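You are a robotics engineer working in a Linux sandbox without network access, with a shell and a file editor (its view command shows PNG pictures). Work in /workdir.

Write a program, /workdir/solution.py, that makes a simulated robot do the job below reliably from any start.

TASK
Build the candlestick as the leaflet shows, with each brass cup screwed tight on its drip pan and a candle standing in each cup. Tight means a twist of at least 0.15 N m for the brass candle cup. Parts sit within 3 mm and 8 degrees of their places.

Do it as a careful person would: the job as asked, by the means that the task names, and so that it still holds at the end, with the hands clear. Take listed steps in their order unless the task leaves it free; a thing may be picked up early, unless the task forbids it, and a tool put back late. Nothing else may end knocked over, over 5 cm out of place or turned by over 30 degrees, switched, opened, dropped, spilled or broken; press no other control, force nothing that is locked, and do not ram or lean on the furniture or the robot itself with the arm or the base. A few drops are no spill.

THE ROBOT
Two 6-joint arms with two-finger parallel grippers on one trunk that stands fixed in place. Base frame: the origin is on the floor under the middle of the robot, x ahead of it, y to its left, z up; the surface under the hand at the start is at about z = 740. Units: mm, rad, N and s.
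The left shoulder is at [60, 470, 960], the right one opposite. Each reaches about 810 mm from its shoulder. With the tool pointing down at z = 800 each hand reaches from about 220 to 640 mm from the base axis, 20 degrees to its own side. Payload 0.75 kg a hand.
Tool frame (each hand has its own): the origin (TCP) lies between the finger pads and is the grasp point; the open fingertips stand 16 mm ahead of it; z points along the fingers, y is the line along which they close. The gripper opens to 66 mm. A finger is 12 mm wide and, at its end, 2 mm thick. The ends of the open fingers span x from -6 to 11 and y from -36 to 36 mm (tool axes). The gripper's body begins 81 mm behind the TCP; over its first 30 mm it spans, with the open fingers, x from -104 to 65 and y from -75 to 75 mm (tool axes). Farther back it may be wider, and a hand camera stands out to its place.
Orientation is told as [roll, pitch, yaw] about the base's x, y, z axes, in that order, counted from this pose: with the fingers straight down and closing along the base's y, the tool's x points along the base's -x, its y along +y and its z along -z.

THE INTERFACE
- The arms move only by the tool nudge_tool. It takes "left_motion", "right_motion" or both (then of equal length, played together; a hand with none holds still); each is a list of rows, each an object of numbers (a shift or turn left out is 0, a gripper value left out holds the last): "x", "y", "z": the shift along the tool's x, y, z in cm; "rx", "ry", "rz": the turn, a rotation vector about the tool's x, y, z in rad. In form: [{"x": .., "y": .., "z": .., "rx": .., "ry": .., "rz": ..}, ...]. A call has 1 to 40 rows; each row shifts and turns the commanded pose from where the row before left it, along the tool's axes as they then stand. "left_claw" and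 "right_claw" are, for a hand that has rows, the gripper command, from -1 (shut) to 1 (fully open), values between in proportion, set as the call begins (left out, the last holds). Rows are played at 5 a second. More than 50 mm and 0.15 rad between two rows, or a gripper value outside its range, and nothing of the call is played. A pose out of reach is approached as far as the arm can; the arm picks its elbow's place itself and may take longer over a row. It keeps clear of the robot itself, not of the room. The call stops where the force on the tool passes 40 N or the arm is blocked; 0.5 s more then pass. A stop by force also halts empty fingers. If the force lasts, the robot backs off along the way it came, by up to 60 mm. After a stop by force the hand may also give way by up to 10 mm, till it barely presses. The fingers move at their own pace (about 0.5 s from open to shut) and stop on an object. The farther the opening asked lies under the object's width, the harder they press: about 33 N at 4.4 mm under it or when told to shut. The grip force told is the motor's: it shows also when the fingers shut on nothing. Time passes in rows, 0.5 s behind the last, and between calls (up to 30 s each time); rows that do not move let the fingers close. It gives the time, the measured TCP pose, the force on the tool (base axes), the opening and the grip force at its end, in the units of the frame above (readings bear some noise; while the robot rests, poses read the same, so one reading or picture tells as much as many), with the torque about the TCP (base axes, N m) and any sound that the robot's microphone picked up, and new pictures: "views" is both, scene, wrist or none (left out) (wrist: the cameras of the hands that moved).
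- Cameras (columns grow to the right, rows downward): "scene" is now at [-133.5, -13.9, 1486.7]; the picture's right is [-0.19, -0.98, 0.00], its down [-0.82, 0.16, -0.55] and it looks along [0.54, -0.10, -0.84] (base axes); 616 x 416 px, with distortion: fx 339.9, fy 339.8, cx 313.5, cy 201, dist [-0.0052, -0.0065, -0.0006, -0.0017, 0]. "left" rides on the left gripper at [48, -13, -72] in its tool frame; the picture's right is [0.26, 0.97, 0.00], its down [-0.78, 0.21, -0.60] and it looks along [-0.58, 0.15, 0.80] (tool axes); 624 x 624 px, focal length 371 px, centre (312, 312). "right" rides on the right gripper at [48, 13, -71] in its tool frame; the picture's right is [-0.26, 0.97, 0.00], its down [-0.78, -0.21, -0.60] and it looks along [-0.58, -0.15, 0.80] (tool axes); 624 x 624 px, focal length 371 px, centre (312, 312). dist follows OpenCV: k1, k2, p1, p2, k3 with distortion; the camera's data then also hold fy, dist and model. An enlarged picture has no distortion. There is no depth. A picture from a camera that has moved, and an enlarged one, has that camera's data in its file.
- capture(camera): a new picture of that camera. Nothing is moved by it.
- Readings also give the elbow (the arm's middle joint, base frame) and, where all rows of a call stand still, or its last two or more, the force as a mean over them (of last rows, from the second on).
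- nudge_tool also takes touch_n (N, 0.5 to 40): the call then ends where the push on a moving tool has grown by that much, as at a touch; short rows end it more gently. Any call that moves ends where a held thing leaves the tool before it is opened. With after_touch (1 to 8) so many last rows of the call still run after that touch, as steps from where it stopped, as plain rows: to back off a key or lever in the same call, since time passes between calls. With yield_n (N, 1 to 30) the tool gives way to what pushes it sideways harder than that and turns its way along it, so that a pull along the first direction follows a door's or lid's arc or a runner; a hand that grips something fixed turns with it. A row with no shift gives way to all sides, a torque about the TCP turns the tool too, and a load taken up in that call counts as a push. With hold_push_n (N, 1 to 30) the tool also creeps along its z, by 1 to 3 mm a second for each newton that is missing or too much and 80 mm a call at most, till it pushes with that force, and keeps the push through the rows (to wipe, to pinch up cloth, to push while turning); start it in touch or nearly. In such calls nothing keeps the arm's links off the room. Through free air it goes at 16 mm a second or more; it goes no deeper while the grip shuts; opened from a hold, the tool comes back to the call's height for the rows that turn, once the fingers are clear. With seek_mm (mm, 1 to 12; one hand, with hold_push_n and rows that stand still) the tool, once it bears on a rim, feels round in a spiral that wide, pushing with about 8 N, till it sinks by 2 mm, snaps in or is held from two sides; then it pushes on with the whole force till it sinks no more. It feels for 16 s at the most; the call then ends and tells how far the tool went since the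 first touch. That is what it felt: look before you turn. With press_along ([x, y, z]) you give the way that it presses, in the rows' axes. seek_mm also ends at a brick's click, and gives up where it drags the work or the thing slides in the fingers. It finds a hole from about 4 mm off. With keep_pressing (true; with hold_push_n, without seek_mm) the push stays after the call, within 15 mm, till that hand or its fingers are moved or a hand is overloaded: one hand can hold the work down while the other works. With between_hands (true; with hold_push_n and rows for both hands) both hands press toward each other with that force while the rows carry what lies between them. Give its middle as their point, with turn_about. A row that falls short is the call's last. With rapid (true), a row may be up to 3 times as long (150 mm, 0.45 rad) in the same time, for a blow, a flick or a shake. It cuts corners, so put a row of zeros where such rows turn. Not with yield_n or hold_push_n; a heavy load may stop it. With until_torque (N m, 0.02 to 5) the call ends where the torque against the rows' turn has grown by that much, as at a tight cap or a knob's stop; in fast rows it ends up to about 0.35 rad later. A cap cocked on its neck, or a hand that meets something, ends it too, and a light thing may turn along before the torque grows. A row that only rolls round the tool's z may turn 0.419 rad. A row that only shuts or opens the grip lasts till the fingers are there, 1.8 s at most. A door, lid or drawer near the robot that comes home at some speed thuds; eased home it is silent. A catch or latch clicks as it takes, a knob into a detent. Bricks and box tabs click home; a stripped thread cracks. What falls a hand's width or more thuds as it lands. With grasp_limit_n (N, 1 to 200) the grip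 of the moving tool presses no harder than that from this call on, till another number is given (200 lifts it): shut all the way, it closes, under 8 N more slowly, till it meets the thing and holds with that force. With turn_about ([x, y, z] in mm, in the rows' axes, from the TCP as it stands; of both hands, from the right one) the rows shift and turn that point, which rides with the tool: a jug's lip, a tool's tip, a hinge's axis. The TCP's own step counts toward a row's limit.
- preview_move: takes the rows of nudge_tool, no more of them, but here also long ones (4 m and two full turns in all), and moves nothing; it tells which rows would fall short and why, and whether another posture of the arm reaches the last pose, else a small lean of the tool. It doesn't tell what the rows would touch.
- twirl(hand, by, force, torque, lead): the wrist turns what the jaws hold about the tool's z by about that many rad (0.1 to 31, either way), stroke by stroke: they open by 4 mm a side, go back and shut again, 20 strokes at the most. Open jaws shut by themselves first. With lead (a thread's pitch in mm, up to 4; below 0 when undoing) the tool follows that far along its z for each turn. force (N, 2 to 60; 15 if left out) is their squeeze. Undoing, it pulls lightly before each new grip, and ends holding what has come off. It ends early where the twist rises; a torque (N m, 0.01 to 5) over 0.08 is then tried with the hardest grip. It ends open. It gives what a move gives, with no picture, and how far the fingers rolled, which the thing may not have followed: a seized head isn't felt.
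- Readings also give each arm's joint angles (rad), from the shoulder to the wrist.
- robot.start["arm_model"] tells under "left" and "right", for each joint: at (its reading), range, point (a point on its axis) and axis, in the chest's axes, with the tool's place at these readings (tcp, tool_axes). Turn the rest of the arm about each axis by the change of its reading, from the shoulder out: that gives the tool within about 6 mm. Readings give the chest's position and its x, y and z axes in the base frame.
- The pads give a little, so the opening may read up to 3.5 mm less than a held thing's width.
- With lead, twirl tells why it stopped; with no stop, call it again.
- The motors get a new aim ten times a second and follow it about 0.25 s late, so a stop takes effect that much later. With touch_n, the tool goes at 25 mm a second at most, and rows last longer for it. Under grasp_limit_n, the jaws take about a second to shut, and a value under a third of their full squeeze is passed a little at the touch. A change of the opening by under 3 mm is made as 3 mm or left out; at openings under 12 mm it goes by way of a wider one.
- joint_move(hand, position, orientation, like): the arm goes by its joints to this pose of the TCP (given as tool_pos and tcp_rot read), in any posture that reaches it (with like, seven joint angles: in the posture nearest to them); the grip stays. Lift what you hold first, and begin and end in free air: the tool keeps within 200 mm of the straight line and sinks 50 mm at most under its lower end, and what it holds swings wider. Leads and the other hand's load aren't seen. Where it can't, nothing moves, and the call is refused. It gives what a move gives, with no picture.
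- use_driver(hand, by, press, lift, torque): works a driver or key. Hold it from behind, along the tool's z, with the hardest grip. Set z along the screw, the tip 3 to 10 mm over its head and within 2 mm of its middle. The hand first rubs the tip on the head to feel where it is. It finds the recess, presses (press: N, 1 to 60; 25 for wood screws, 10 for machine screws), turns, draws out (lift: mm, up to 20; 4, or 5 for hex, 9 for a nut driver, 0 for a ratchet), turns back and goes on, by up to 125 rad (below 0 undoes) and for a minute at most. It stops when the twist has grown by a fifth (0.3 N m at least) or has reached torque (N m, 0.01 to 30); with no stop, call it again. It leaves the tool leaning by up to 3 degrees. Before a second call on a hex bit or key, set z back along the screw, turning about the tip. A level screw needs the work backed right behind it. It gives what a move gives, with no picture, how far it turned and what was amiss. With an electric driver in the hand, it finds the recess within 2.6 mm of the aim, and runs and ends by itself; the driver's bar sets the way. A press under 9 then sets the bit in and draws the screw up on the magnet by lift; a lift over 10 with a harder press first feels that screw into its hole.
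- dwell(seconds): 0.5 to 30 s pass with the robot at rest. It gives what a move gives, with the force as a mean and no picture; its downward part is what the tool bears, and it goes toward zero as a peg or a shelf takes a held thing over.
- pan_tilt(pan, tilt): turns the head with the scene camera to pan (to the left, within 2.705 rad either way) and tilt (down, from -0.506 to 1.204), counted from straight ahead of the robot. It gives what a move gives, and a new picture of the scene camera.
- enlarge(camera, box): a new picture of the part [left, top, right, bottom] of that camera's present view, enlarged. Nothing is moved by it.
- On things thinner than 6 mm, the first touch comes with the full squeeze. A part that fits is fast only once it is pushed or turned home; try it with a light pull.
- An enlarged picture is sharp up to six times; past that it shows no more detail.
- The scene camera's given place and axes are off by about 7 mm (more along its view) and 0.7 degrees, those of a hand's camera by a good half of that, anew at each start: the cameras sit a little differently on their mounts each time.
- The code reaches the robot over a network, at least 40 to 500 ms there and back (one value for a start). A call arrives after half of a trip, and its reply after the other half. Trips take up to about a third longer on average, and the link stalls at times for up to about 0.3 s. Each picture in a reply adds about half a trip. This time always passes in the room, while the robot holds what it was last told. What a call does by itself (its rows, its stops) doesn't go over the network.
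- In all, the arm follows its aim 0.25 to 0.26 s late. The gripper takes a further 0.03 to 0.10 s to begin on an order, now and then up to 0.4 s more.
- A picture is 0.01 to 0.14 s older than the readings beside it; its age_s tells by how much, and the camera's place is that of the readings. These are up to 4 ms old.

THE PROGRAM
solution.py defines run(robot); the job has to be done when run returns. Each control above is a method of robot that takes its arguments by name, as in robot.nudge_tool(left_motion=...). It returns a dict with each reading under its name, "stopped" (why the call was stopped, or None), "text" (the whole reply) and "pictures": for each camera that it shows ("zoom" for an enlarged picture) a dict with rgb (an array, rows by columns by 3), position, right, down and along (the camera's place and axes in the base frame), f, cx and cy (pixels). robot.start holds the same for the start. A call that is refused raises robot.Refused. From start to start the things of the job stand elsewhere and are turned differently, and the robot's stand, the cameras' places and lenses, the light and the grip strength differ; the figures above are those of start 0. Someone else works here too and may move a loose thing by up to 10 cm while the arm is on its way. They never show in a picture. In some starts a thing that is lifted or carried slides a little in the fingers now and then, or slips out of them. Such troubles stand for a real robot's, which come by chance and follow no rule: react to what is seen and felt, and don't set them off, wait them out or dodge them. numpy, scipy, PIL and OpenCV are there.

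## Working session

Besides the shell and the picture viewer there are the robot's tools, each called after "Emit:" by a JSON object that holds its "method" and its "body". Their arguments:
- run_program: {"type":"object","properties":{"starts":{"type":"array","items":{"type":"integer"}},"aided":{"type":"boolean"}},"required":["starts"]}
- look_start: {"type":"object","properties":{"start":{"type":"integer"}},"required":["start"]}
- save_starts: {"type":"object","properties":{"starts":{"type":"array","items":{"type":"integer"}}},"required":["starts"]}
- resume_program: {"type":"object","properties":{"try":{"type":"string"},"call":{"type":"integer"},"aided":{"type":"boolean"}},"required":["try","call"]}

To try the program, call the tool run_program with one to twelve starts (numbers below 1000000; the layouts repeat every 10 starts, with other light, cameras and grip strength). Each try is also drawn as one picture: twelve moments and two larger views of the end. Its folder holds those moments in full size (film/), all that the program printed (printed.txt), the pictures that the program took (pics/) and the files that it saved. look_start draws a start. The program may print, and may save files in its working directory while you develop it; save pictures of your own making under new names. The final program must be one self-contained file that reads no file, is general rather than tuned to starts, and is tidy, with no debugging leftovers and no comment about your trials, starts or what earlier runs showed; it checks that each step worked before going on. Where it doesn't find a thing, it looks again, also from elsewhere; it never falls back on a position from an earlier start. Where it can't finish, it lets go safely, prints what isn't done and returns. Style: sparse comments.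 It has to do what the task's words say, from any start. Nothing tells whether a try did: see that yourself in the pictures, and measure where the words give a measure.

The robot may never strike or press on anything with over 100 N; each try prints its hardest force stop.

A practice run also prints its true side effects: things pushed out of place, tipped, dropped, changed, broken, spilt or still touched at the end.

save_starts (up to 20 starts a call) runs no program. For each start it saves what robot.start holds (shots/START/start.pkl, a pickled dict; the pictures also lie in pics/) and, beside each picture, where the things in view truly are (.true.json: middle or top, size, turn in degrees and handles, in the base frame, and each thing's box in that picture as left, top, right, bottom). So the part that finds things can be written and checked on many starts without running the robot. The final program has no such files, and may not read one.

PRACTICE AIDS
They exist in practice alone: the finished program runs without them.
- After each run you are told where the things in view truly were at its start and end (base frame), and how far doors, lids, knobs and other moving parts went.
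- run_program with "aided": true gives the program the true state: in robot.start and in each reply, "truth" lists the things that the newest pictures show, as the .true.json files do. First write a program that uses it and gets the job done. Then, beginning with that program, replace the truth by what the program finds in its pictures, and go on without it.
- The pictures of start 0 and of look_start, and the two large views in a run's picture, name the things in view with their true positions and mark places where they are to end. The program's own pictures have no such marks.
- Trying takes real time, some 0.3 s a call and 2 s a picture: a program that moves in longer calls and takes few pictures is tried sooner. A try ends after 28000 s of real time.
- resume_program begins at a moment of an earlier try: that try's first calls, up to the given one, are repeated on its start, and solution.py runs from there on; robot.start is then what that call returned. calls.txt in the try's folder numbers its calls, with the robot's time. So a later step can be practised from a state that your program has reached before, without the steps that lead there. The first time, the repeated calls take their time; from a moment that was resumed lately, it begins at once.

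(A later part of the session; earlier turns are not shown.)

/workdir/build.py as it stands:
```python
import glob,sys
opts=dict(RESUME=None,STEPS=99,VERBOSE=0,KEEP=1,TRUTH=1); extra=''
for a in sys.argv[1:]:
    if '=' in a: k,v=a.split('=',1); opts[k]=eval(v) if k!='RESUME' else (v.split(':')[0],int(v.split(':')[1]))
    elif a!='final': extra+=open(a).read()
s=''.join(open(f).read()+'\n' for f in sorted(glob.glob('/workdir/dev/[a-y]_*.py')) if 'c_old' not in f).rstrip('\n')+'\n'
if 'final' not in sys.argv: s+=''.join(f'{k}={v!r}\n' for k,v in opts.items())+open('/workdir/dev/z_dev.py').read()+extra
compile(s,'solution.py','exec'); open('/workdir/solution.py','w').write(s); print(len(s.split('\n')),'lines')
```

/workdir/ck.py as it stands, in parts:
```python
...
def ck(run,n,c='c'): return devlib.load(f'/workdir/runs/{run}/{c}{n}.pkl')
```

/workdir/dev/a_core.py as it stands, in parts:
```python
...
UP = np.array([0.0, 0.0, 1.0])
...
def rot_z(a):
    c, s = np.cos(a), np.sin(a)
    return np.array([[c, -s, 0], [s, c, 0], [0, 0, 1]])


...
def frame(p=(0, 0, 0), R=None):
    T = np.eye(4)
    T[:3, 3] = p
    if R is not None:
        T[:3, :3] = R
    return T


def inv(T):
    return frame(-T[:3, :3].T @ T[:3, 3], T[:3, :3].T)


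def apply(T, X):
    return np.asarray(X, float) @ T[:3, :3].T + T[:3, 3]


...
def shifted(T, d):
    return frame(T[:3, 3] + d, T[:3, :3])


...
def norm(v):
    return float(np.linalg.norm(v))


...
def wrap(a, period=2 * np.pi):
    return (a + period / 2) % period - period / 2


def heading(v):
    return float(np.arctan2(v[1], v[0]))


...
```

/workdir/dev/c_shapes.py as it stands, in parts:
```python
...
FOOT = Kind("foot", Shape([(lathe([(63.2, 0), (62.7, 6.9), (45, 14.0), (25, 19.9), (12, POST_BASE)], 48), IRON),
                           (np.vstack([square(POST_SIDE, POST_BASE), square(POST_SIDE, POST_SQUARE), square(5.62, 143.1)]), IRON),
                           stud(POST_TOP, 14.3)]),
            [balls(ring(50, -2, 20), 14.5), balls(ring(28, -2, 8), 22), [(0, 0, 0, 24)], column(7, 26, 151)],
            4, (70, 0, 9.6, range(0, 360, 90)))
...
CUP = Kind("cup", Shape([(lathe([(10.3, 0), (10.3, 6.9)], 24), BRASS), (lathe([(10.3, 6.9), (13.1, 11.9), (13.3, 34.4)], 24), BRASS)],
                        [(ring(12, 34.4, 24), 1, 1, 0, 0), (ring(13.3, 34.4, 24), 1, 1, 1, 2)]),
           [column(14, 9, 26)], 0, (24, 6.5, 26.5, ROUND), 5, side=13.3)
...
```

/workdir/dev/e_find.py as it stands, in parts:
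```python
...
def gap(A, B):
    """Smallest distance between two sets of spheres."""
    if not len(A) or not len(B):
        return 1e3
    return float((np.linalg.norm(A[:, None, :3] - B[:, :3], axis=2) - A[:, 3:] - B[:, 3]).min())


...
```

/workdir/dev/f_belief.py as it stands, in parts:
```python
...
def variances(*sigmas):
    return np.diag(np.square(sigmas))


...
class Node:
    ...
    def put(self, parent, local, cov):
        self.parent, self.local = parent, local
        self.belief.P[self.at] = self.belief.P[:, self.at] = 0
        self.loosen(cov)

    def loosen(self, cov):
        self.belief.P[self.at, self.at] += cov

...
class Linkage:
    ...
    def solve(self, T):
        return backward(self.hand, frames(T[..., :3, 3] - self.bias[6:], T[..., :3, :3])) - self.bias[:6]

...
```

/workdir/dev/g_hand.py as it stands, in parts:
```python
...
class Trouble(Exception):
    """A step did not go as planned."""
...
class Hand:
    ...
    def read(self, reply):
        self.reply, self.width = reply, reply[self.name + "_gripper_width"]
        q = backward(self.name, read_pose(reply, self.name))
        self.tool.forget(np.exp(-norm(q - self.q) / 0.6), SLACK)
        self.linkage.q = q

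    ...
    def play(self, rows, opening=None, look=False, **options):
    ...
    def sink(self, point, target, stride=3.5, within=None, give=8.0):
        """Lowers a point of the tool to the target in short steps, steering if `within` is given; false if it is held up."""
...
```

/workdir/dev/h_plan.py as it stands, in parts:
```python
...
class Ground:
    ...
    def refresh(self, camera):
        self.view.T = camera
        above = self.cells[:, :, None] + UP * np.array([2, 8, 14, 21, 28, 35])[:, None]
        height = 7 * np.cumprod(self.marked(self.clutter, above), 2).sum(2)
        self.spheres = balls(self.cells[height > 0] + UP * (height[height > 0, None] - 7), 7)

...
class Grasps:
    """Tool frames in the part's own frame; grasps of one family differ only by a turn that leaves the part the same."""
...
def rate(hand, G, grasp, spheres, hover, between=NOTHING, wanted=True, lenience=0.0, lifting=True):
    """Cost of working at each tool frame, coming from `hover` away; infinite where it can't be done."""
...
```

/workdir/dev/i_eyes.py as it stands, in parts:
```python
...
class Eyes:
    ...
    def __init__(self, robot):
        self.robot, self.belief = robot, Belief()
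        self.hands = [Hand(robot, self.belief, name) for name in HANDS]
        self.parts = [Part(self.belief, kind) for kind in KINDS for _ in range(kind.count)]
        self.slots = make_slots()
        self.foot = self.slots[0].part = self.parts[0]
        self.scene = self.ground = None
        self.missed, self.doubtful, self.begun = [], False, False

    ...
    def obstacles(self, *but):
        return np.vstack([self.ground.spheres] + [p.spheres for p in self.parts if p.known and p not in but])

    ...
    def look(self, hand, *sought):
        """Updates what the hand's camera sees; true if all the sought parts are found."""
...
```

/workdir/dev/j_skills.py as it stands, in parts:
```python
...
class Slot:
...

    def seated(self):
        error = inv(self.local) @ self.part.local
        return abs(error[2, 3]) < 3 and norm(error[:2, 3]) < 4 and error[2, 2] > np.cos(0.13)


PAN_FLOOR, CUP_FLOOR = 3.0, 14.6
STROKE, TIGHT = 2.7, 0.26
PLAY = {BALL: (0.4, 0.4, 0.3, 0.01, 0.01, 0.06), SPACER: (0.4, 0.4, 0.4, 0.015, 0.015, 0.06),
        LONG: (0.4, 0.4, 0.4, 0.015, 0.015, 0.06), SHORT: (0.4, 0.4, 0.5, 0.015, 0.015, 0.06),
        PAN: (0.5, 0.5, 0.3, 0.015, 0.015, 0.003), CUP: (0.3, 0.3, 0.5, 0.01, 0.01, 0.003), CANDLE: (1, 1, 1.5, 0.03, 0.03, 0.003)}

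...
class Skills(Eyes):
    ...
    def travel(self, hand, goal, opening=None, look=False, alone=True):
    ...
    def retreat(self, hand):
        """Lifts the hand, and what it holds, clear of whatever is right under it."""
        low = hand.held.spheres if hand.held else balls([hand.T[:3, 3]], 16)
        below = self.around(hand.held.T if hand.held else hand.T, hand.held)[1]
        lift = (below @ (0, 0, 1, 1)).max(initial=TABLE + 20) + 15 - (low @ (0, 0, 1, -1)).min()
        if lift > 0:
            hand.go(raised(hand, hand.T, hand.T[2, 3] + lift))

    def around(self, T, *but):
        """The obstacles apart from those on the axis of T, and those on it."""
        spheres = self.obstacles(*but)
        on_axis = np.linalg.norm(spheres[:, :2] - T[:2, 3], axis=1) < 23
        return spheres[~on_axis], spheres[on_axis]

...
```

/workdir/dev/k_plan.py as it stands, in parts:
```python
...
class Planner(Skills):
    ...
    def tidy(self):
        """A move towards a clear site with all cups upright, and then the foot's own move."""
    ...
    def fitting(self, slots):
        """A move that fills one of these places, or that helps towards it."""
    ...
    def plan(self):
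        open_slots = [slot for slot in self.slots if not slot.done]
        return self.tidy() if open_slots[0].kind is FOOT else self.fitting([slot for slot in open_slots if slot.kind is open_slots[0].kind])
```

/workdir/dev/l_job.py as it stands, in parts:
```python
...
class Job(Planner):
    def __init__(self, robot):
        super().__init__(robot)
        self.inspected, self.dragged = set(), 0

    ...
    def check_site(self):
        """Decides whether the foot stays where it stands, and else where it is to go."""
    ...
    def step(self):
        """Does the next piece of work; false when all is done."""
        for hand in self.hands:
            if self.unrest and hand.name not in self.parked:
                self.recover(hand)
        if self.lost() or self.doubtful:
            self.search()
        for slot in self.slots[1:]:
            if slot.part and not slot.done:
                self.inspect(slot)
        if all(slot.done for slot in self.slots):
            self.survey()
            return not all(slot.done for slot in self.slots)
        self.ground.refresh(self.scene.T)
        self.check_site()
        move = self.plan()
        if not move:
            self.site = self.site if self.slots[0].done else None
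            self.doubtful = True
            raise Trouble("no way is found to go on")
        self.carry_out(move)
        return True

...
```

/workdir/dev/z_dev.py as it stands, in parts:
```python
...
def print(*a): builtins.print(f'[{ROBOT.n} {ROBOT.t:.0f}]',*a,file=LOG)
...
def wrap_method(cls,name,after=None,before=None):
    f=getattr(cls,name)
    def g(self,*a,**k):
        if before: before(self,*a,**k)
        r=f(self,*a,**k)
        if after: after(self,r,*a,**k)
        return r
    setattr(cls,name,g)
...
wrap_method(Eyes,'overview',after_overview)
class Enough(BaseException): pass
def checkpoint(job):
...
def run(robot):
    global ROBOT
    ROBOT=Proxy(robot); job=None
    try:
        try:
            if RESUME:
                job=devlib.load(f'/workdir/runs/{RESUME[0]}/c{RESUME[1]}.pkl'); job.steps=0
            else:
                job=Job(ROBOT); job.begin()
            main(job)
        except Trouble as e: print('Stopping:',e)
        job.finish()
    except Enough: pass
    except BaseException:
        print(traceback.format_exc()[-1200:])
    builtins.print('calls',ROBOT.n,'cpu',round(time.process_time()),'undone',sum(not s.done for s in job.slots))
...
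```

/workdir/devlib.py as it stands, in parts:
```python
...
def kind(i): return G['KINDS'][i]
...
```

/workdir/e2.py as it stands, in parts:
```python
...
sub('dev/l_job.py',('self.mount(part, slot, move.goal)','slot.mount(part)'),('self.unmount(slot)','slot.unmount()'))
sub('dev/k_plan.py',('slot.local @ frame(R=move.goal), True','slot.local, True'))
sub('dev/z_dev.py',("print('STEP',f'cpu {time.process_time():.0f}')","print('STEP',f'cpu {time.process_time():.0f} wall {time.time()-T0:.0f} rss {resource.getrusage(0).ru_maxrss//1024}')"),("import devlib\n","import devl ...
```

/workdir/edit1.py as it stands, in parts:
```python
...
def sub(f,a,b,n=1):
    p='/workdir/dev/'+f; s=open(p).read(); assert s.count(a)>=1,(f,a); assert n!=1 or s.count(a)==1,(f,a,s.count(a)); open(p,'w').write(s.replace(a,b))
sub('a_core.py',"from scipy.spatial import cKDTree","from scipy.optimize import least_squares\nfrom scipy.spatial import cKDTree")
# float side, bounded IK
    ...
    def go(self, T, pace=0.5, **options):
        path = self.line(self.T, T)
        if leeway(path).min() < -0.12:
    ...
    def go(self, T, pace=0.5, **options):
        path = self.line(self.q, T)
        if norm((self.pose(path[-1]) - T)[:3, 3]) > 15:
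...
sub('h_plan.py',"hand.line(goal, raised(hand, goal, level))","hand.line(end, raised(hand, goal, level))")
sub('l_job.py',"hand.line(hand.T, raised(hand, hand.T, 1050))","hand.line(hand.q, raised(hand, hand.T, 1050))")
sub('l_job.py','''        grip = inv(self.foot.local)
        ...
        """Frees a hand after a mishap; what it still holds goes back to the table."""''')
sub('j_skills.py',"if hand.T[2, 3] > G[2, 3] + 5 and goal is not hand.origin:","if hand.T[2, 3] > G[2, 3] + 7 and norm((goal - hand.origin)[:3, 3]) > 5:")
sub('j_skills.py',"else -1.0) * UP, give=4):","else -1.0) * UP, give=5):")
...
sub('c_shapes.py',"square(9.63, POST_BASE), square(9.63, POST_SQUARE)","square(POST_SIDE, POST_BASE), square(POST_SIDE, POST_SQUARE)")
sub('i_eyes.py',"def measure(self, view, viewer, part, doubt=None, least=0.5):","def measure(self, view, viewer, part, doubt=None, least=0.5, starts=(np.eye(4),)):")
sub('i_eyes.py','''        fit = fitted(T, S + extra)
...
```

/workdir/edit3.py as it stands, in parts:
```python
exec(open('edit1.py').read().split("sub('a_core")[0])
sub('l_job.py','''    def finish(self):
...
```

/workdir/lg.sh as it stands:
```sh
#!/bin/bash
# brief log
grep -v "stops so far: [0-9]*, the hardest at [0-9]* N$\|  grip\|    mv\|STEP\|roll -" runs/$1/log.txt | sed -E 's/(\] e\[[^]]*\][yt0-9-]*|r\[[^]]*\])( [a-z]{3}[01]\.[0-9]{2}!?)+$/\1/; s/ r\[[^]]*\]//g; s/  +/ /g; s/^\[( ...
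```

```bash
cd /workdir; cat > edit4.py <<'EOF'
exec(open('edit1.py').read().split("sub('a_core")[0])
sub('j_skills.py','''    def seated(self):
''','''    def skew(self):
        return heading((inv(self.local) @ self.part.local)[:3, 0])

    def seated(self):
''')
sub('j_skills.py',"STROKE, TIGHT = 2.7, 0.26\n","STROKE, TIGHT = 2.7, 0.26\nPOST_PLAY, SWEEP = 0.12, 0.27\nFORKS = Grasps(CUP, (0, 180), (0, 12, 24), [30], 6.5, 26.5, 20)\n")
open('/workdir/dev/j_skills.py','a').write('''
    # -- the arms have play on the post until the top cup clamps them

    def fork(self, arm, sweep):
        """Brings open fingers down round one of the arm's cups; gives the hand and the cup's slot."""
        rated = []
        for cup in [slot for slot in self.slots if slot.kind is CUP and slot.carrier is arm][:2]:
            spheres, facing_away = self.around(cup.T)[0], FORKS.G[:, 0, 0] * cup.local[0, 3] < 0
            for hand in self.hands:
                cost = 3.0 * facing_away + sum(rate(hand, T @ cup.local @ FORKS.G, FORKS, spheres, 40 * UP, lifting=False)
                                               for T in (arm.part.T, arm.T @ frame(R=rot_z(sweep))))
                rated.append((cost.min(), hand, cup, FORKS.G[cost.argmin()]))
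        cost, hand, cup, G = min(rated, key=lambda r: r[0])
        if cost == np.inf:
            raise Trouble("the %s is out of reach" % arm.kind.name)
        self.travel(hand, shifted(cup.T @ G, 36 * UP), FORKS.opening, look=True)
        self.look_at_arm(hand, cup)
        hand.go(shifted(cup.T @ G, 6 * UP))
        hand.sink(np.zeros(3), (cup.T @ G)[:3, 3], within=1.5)
        self.look_at_arm(hand, cup)
        hand.grasp = G
        return hand, cup

    def look_at_arm(self, hand, cup):
        if not self.look(hand, cup.part):
            self.doubtful = True
            raise Trouble("the %s is not where it was" % cup.carrier.kind.name)

    def push(self, hand, cup, skew, firmly=False):
        """Pushes the cup with the side of a finger until its arm has that skew; what lies on the arm goes along."""
        arm, slack = cup.carrier, (hand.width - FORKS.width) / 2
        at = lambda turn: (arm.part.T @ frame(R=rot_z(turn)) @ cup.local @ hand.grasp)[:3, 3]
        turn, start = skew - arm.skew(), at(0)
        way = hand.T[:3, 1] * np.sign(hand.T[:3, 1] @ (at(turn) - start))
        goal = at(turn) + slack * way
        if norm(goal - hand.T[:3, 3]) > 6:
            hand.go(frame(goal - 3 * way * (not firmly), hand.T[:3, :3]), 0.2, free=not firmly)
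        if not firmly:
            hand.sink(np.zeros(3), goal, within=0.4)
        turn *= max((hand.T[:3, 3] - start) @ way - slack, 0) / ((at(turn) - start) @ way)
        for slot in self.slots[self.slots.index(arm):5]:
            slot.part.turn(turn)
            slot.part.loosen(variances(0.3, 0.3, 0, 0, 0, 0.005 + 0.2 * abs(turn)))
        hand.go(frame(at(0), hand.T[:3, :3]), 0.3, look=True)

    def find_square(self, hand, cup, way):
        """Turns the long arm until it takes the foot along; it then stands at the end of its play."""
        stood = self.foot.T[:3, 3]
        for _ in range(3):
            self.push(hand, cup, way * SWEEP, firmly=True)
            beyond = cup.carrier.skew() - way * POST_PLAY
            self.foot.turn(beyond)
            self.foot.loosen(variances(3, 3, 0, 0, 0, 0.05))
            for slot in self.slots[1:5]:
                slot.part.turn(np.clip(slot.skew() - beyond, -POST_PLAY, POST_PLAY) - slot.skew())
                slot.part.put(self.foot, slot.part.local, variances(*PLAY[slot.kind][:5], 0.001 if slot is cup.carrier else 0.02))
            self.look_at_arm(hand, cup)
            if norm(self.foot.T[:3, 3] - stood) > 1.5:
                return

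    def sweep_gap(self, way):
        built = [slot.part for slot in self.slots if slot.part]
        spheres, about = np.vstack([p.spheres for p in built]), self.foot.T
        swept = [np.c_[apply(about @ frame(R=rot_z(way * turn)) @ inv(about), spheres[:, :3]), spheres[:, 3]] for turn in (SWEEP / 2, SWEEP)]
        return min(gap(S, self.obstacles(*built)) for S in swept)

    def square_arms(self):
        """Sets the long arm to the middle of its play, and the short arm straight across it."""
        long_arm, short_arm = self.slots[2], self.slots[4]
        way = max((1, -1), key=lambda w: min(self.sweep_gap(w), 20) + 10 * w * long_arm.skew())
        for arm, sweep in ((long_arm, way * SWEEP * (self.sweep_gap(way) > 5)), (short_arm, 0)):
            hand, cup = self.fork(arm, sweep)
            if sweep:
                self.find_square(hand, cup, way)
            for _ in range(5):
                if abs(arm.skew()) * arm.kind.reach > 0.6:
                    self.push(hand, cup, 0.0)
                    self.look_at_arm(hand, cup)
            self.retreat(hand)
''')
sub('k_plan.py','''        return self.tidy() if open_slots[0].kind is FOOT else self.fitting([slot for slot in open_slots if slot.kind is open_slots[0].kind])
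''','''        like = [slot for slot in open_slots if slot.kind is open_slots[0].kind]
        if like[0].kind is FOOT:
            return self.tidy()
        return self.fitting([slot for slot in like if slot is not self.top_cup] or like)
''')
sub('i_eyes.py',"        self.scene = self.ground = None\n","        self.top_cup = self.slots[-6]\n        self.scene = self.ground = None\n")
sub('l_job.py',"self.inspected, self.dragged = set(), 0","self.inspected, self.dragged, self.squarings, self.square = set(), 0, 0, False")
sub('l_job.py','''        self.ground.refresh(self.scene.T)
        self.check_site()
''','''        self.ground.refresh(self.scene.T)
        if next(slot for slot in self.slots if not slot.done) is self.top_cup and self.squarings < 4:
            if not self.square or max(abs(self.slots[k].skew()) for k in (2, 4)) > 0.02:
                self.squarings, self.square = self.squarings + 1, False
                self.square_arms()
                self.square, self.unrest = True, 0.0
                return True
        self.check_site()
''')
sub('z_dev.py',"class Enough(","""def true_yaws():
    t={x['name']:x for x in ROBOT.truth}; f=t.get('candlestick foot')
    if not f: return 'no foot'
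    pans=[np.array(x['centre'])-f['centre'] for x in ROBOT.truth if 'pan' in x['name']]
    ends=lambda z:[p for p in pans if abs(p[2]-z)<4]
    fine=['%.1f'%wrap(np.degrees(heading(e[0]-e[1]))-f['yaw'],90) if len(e)==2 else '-' for e in (ends(2),ends(50))]
    return f"foot {f['yaw']} {f['centre'][:2]} "+' '.join(n[:5]+'%.0f'%wrap(t[n]['yaw']-f['yaw'],90) for n in ('iron ball','long candle arm','brass spacer','short candle arm') if n in t)+' pans '+' '.join(fine)
wrap_method(Skills,'look_at_arm',lambda j,r,h,c:print('  ARM skews %.1f %.1f foot %.1f'%tuple(np.degrees([j.slots[2].skew(),j.slots[4].skew(),heading(j.foot.T[:3,0])])),j.foot.T[:2,3],'TRUE',true_yaws()))
wrap_method(Skills,'push',None,lambda j,h,c,s,**k:print('PUSH',h.name,c.carrier.kind.name,round(np.degrees(s),1)))
wrap_method(Skills,'square_arms',None,lambda j:print('SQUARE gaps',j.sweep_gap(1),j.sweep_gap(-1)))
class Enough(""")
sub('z_dev.py',"job.steps=0\n","job.steps=0\n                for k,v in dict(top_cup=job.slots[-6],squarings=0,square=False).items(): job.__dict__.setdefault(k,v)\n")
EOF
python3 edit4.py; python3 build.py STEPS=2 RESUME=027_start10:694; cat > sq.py <<'EOF'
exec(open('ck.py').read())
import re
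class Stop(Exception): pass
for run in sys.argv[1:]:
    cs=sorted(int(re.findall(r'c(\d+)\.pkl',f)[0]) for f in glob.glob(f'runs/{run}/c*.pkl'))
    for c in cs:
        job=ck(run,c)
        if sum(s.done for s in job.slots)==14:
            out=[]
            def trav(hand,G,*a,**k): out.append((hand.name,hand.solve(G).round(1),round(np.degrees(np.arccos(-G[2,2]))))); raise Stop
            job.travel=trav
            for arm,sw in ((2,SWEEP),(2,-SWEEP),(4,0)):
                try: job.fork(job.slots[arm],sw)
                except Stop: pass
                except Trouble as e: out.append(e)
            print(run[-2:],c,job.slots[-6].done,'gaps %.0f %.0f'%(job.sweep_gap(1),job.sweep_gap(-1)),*[(o[0][0],o[1][2],o[1][5],o[2]) if isinstance(o,tuple) else o for o in out]); break
EOF
python3 sq.py 027_start1{0,1,2,4,5,6,7,8,9} | sed 's/np.float64//g'
```

```text
2632 lines
10 694 False gaps 85 110 ('r', (1.6), (-0.7), 1) ('r', (1.6), (-0.7), 1) ('r', (1.2), (1.2), 0)
11 989 True gaps 54 78 ('l', (1.2), (1.4), 12) ('r', (1.5), (0.1), 0) ('l', (1.2), (-0.6), 0)
12 762 False gaps 92 69 ('r', (1.4), (0.7), 0) ('r', (1.4), (0.7), 0) ('l', (1.2), (0.1), 0)
14 734 False gaps 100 101 ('r', (1.6), (-0.1), 0) ('r', (1.6), (-0.1), 0) ('l', (1.0), (-0.6), 1)
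15 708 True gaps 36 75 ('l', (1.6), (-0.1), 0) ('r', (1.2), (-1.4), 12) ('r', (1.2), (0.6), 0)
16 664 False gaps 65 39 ('l', (1.6), (0.5), 0) ('l', (1.6), (0.5), 0) ('l', (1.1), (-1.3), 1)
17 843 False gaps 68 92 ('r', (1.5), (0.0), 1) ('r', (1.5), (0.0), 1) ('l', (1.1), (-0.7), 0)
18 836 True gaps 107 97 ('r', (1.7), (0.1), 0) ('r', (1.7), (0.1), 0) ('r', (1.1), (-1.7), 0)
19 1036 False gaps 145 166 ('l', (1.4), (-0.5), 0) ('l', (1.4), (-0.5), 0) ('r', (1.1), (0.0), 0)
```

```bash
cd /workdir; cat > edit5.py <<'EOF'
exec(open('edit1.py').read().split("sub('a_core")[0])
sub('j_skills.py',"rated.append((cost.min(), hand, cup, FORKS.G[cost.argmin()]))\n        cost, hand, cup, G = min(rated, key=lambda r: r[0])","rated.append((cost.min(), hand, cup, FORKS[cost.argmin()]))\n        cost, hand, cup, grasp = min(rated, key=lambda r: r[0])")
sub('j_skills.py','''        self.travel(hand, shifted(cup.T @ G, 36 * UP), FORKS.opening, look=True)
        self.look_at_arm(hand, cup)
        hand.go(shifted(cup.T @ G, 6 * UP))
        hand.sink(np.zeros(3), (cup.T @ G)[:3, 3], within=1.5)
        self.look_at_arm(hand, cup)
        hand.grasp = G
''','''        hand.grasp = grasp
        self.travel(hand, shifted(cup.T @ grasp.G, 36 * UP), grasp.opening, look=True)
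        self.look_at_arm(hand, cup)
        hand.go(shifted(cup.T @ grasp.G, 6 * UP))
        hand.sink(np.zeros(3), (cup.T @ grasp.G)[:3, 3], within=1.5)
        self.look_at_arm(hand, cup)
''')
sub('j_skills.py',"cup.local @ hand.grasp)[:3, 3]","cup.local @ hand.grasp.G)[:3, 3]")
EOF
python3 edit5.py; python3 build.py STEPS=1 RESUME=027_start10:694
```

```text
2632 lines
```

Emit:
{"method": "resume_program", "body": {"try": "027_start10", "call": 694, "aided": true}}

```text
start 10: the program ran to its end; ended at 1489 s after 36 calls; force stops 0; side effects: none; picture: runs/030_start10/film.png
truly, at the start (base frame, mm): candlestick foot middle [556.0, -27.0, 819.0], turned -9.0 degrees; iron ball middle [675.0, -402.0, 760.0], turned 21.0 degrees; long candle arm middle [310.0, -45.0, 769.0], turned -90.0 degrees; brass spacer middle [622.0, -161.0, 757.0], turned -176.0 degrees; short candle arm middle [377.0, 124.0, 767.0], turned 175.0 degrees; drip pan middle [345.0, 299.0, 745.0], turned 69.0 degrees; beeswax candle middle [377.0, -75.0, 779.0], turned -37.0 degrees; drip pan middle [626.0, 253.0, 745.0], turned -19.0 degrees; beeswax candle middle [344.0, -312.0, 779.0], turned 104.0 degrees; drip pan middle [529.0, 264.0, 745.0], turned 25.0 degrees; beeswax candle middle [526.0, -342.0, 779.0], turned -162.0 degrees; drip pan middle [387.0, 200.0, 745.0], turned 64.0 degrees; beeswax candle middle [481.0, -221.0, 779.0], turned -45.0 degrees; drip pan middle [534.0, 181.0, 745.0], turned -3.0 degrees; beeswax candle middle [517.0, -134.0, 779.0], turned -18.0 degrees; brass candle cup middle [404.0, 29.0, 753.0], turned -19.0 degrees
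truly, at the end (base frame, mm): candlestick foot middle [316.0, -44.0, 819.0], turned 1.0 degrees; iron ball middle [316.0, -44.0, 782.0], turned -177.0 degrees; long candle arm middle [316.0, -44.0, 800.0], turned -89.0 degrees; brass spacer middle [316.0, -44.0, 835.0], turned -88.0 degrees; short candle arm middle [316.0, -44.0, 857.0], turned -178.0 degrees; drip pan middle [316.0, -44.0, 889.0], turned 12.0 degrees; beeswax candle middle [410.0, -264.0, 779.0], turned -68.0 degrees; drip pan middle [234.0, -46.0, 869.0], turned -26.0 degrees; beeswax candle middle [344.0, -312.0, 779.0], turned 104.0 degrees; drip pan middle [398.0, -42.0, 869.0], turned 177.0 degrees; beeswax candle middle [526.0, -342.0, 779.0], turned -162.0 degrees; drip pan middle [318.0, -162.0, 821.0], turned 37.0 degrees; beeswax candle middle [481.0, -221.0, 779.0], turned -45.0 degrees; drip pan middle [313.0, 74.0, 821.0], turned 118.0 degrees; beeswax candle middle [517.0, -134.0, 779.0], turned -18.0 degrees; brass candle cup middle [314.0, 74.0, 836.0], turned 163.0 degrees
calls 730 cpu 3 undone 6
```

```bash
cd /workdir; ./lg.sh 030_start10 200
```

```text
694 SQUARE gaps 85.28554560352437 110.40522080067734
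696 look r cup0.96/159 d[-0.3 -0.2 1.3]
696 ARM skews -1.5 -5.5 foot -86.4 [322.1 -46.5] TRUE foot 3.0 [317.0, -43.0] iron 3 long -1 brass0 short-5 pans -0.8 -4.7
699 sink True -1.5,2.1,6.6 0.5,-0.7,2.7 -1.0,0.7,0.2 Fz 3.7
700 look r cup0.93/160 d[ 0. -0.2 0.4]
700 ARM skews -1.4 -5.4 foot -86.4 [322.3 -46.4] TRUE foot 3.0 [317.0, -43.0] iron 3 long -1 brass0 short-5 pans -0.8 -4.7
700 PUSH right long arm -15.5
702 look r cup0.95/160 d[ 3.6 -1.9 0.2]
702 ARM skews -6.9 -5.5 foot -88.4 [320.4 -47.9] TRUE foot 1.0 [316.0, -44.0] iron 2 long -7 brass-5 short-5 pans -6.3 -4.8
702 PUSH right long arm 0.0
707 sink True -3.5,1.5,0.1 .. 0.9,1.1,1.8 -0.0,-0.3,0.0 Fz 1.0
708 look r cup0.96/162 d[1.5 0.2 0.1]
708 ARM skews 0.7 1.4 foot -88.4 [320.4 -47.8] TRUE foot 1.0 [316.0, -44.0] iron 3 long 1 brass2 short2 pans 1.2 2.5
708 PUSH right long arm 0.0
714 sink True 3.4,-0.0,0.6 .. 0.6,0.7,-0.8 -0.3,0.5,-1.0 Fz -0.4
715 look r cup0.93/156 d[-0.1 0. 0. ]
715 ARM skews -0.3 0.4 foot -88.4 [320.6 -47.7] TRUE foot 1.0 [316.0, -44.0] iron 2 long 0 brass1 short1 pans 0.2 1.4
717 look r cup0.87/144 d[-0.6 -0.1 0.1]
717 ARM skews -0.6 0.9 foot -88.6 [320.5 -47.8] TRUE foot 1.0 [316.0, -44.0] iron 2 long 0 brass1 short1 pans 0.2 1.4
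720 sink True 0.8,0.1,5.8 0.9,-0.1,3.0 0.7,-1.1,-0.7 Fz 3.7
721 look r cup0.80/136 d[-0.1 -0.1 0.1]
721 ARM skews -0.6 0.9 foot -88.6 [320.5 -47.8] TRUE foot 1.0 [316.0, -44.0] iron 2 long 0 brass1 short1 pans 0.2 1.4
721 PUSH right short arm 0.0
725 sink True -0.4,-3.2,-1.2 .. -0.3,0.7,-0.5 -0.0,-0.2,-0.2 Fz -3.3
726 look r cup0.79/137 d[-0.3 1.3 0.1]
726 ARM skews -0.6 -0.6 foot -88.6 [320.5 -47.8] TRUE foot 1.0 [316.0, -44.0] iron 2 long 0 brass1 short0 pans -0.0 -0.3
726 PUSH right short arm 0.0
728 sink True -0.3,4.6,1.3 0.2,0.1,-0.5 Fz 1.4
729 look r cup0.84/143 d[0. 0. 0.2]
729 ARM skews -0.6 -0.0 foot -88.7 [320.5 -47.7] TRUE foot 1.0 [316.0, -44.0] iron 2 long 0 brass1 short1 pans 0.2 0.4
```

```bash
cd /workdir; rm -rf dev_bak5; cp -r dev dev_bak5; python3 build.py STEPS=200
```

```text
2632 lines
```

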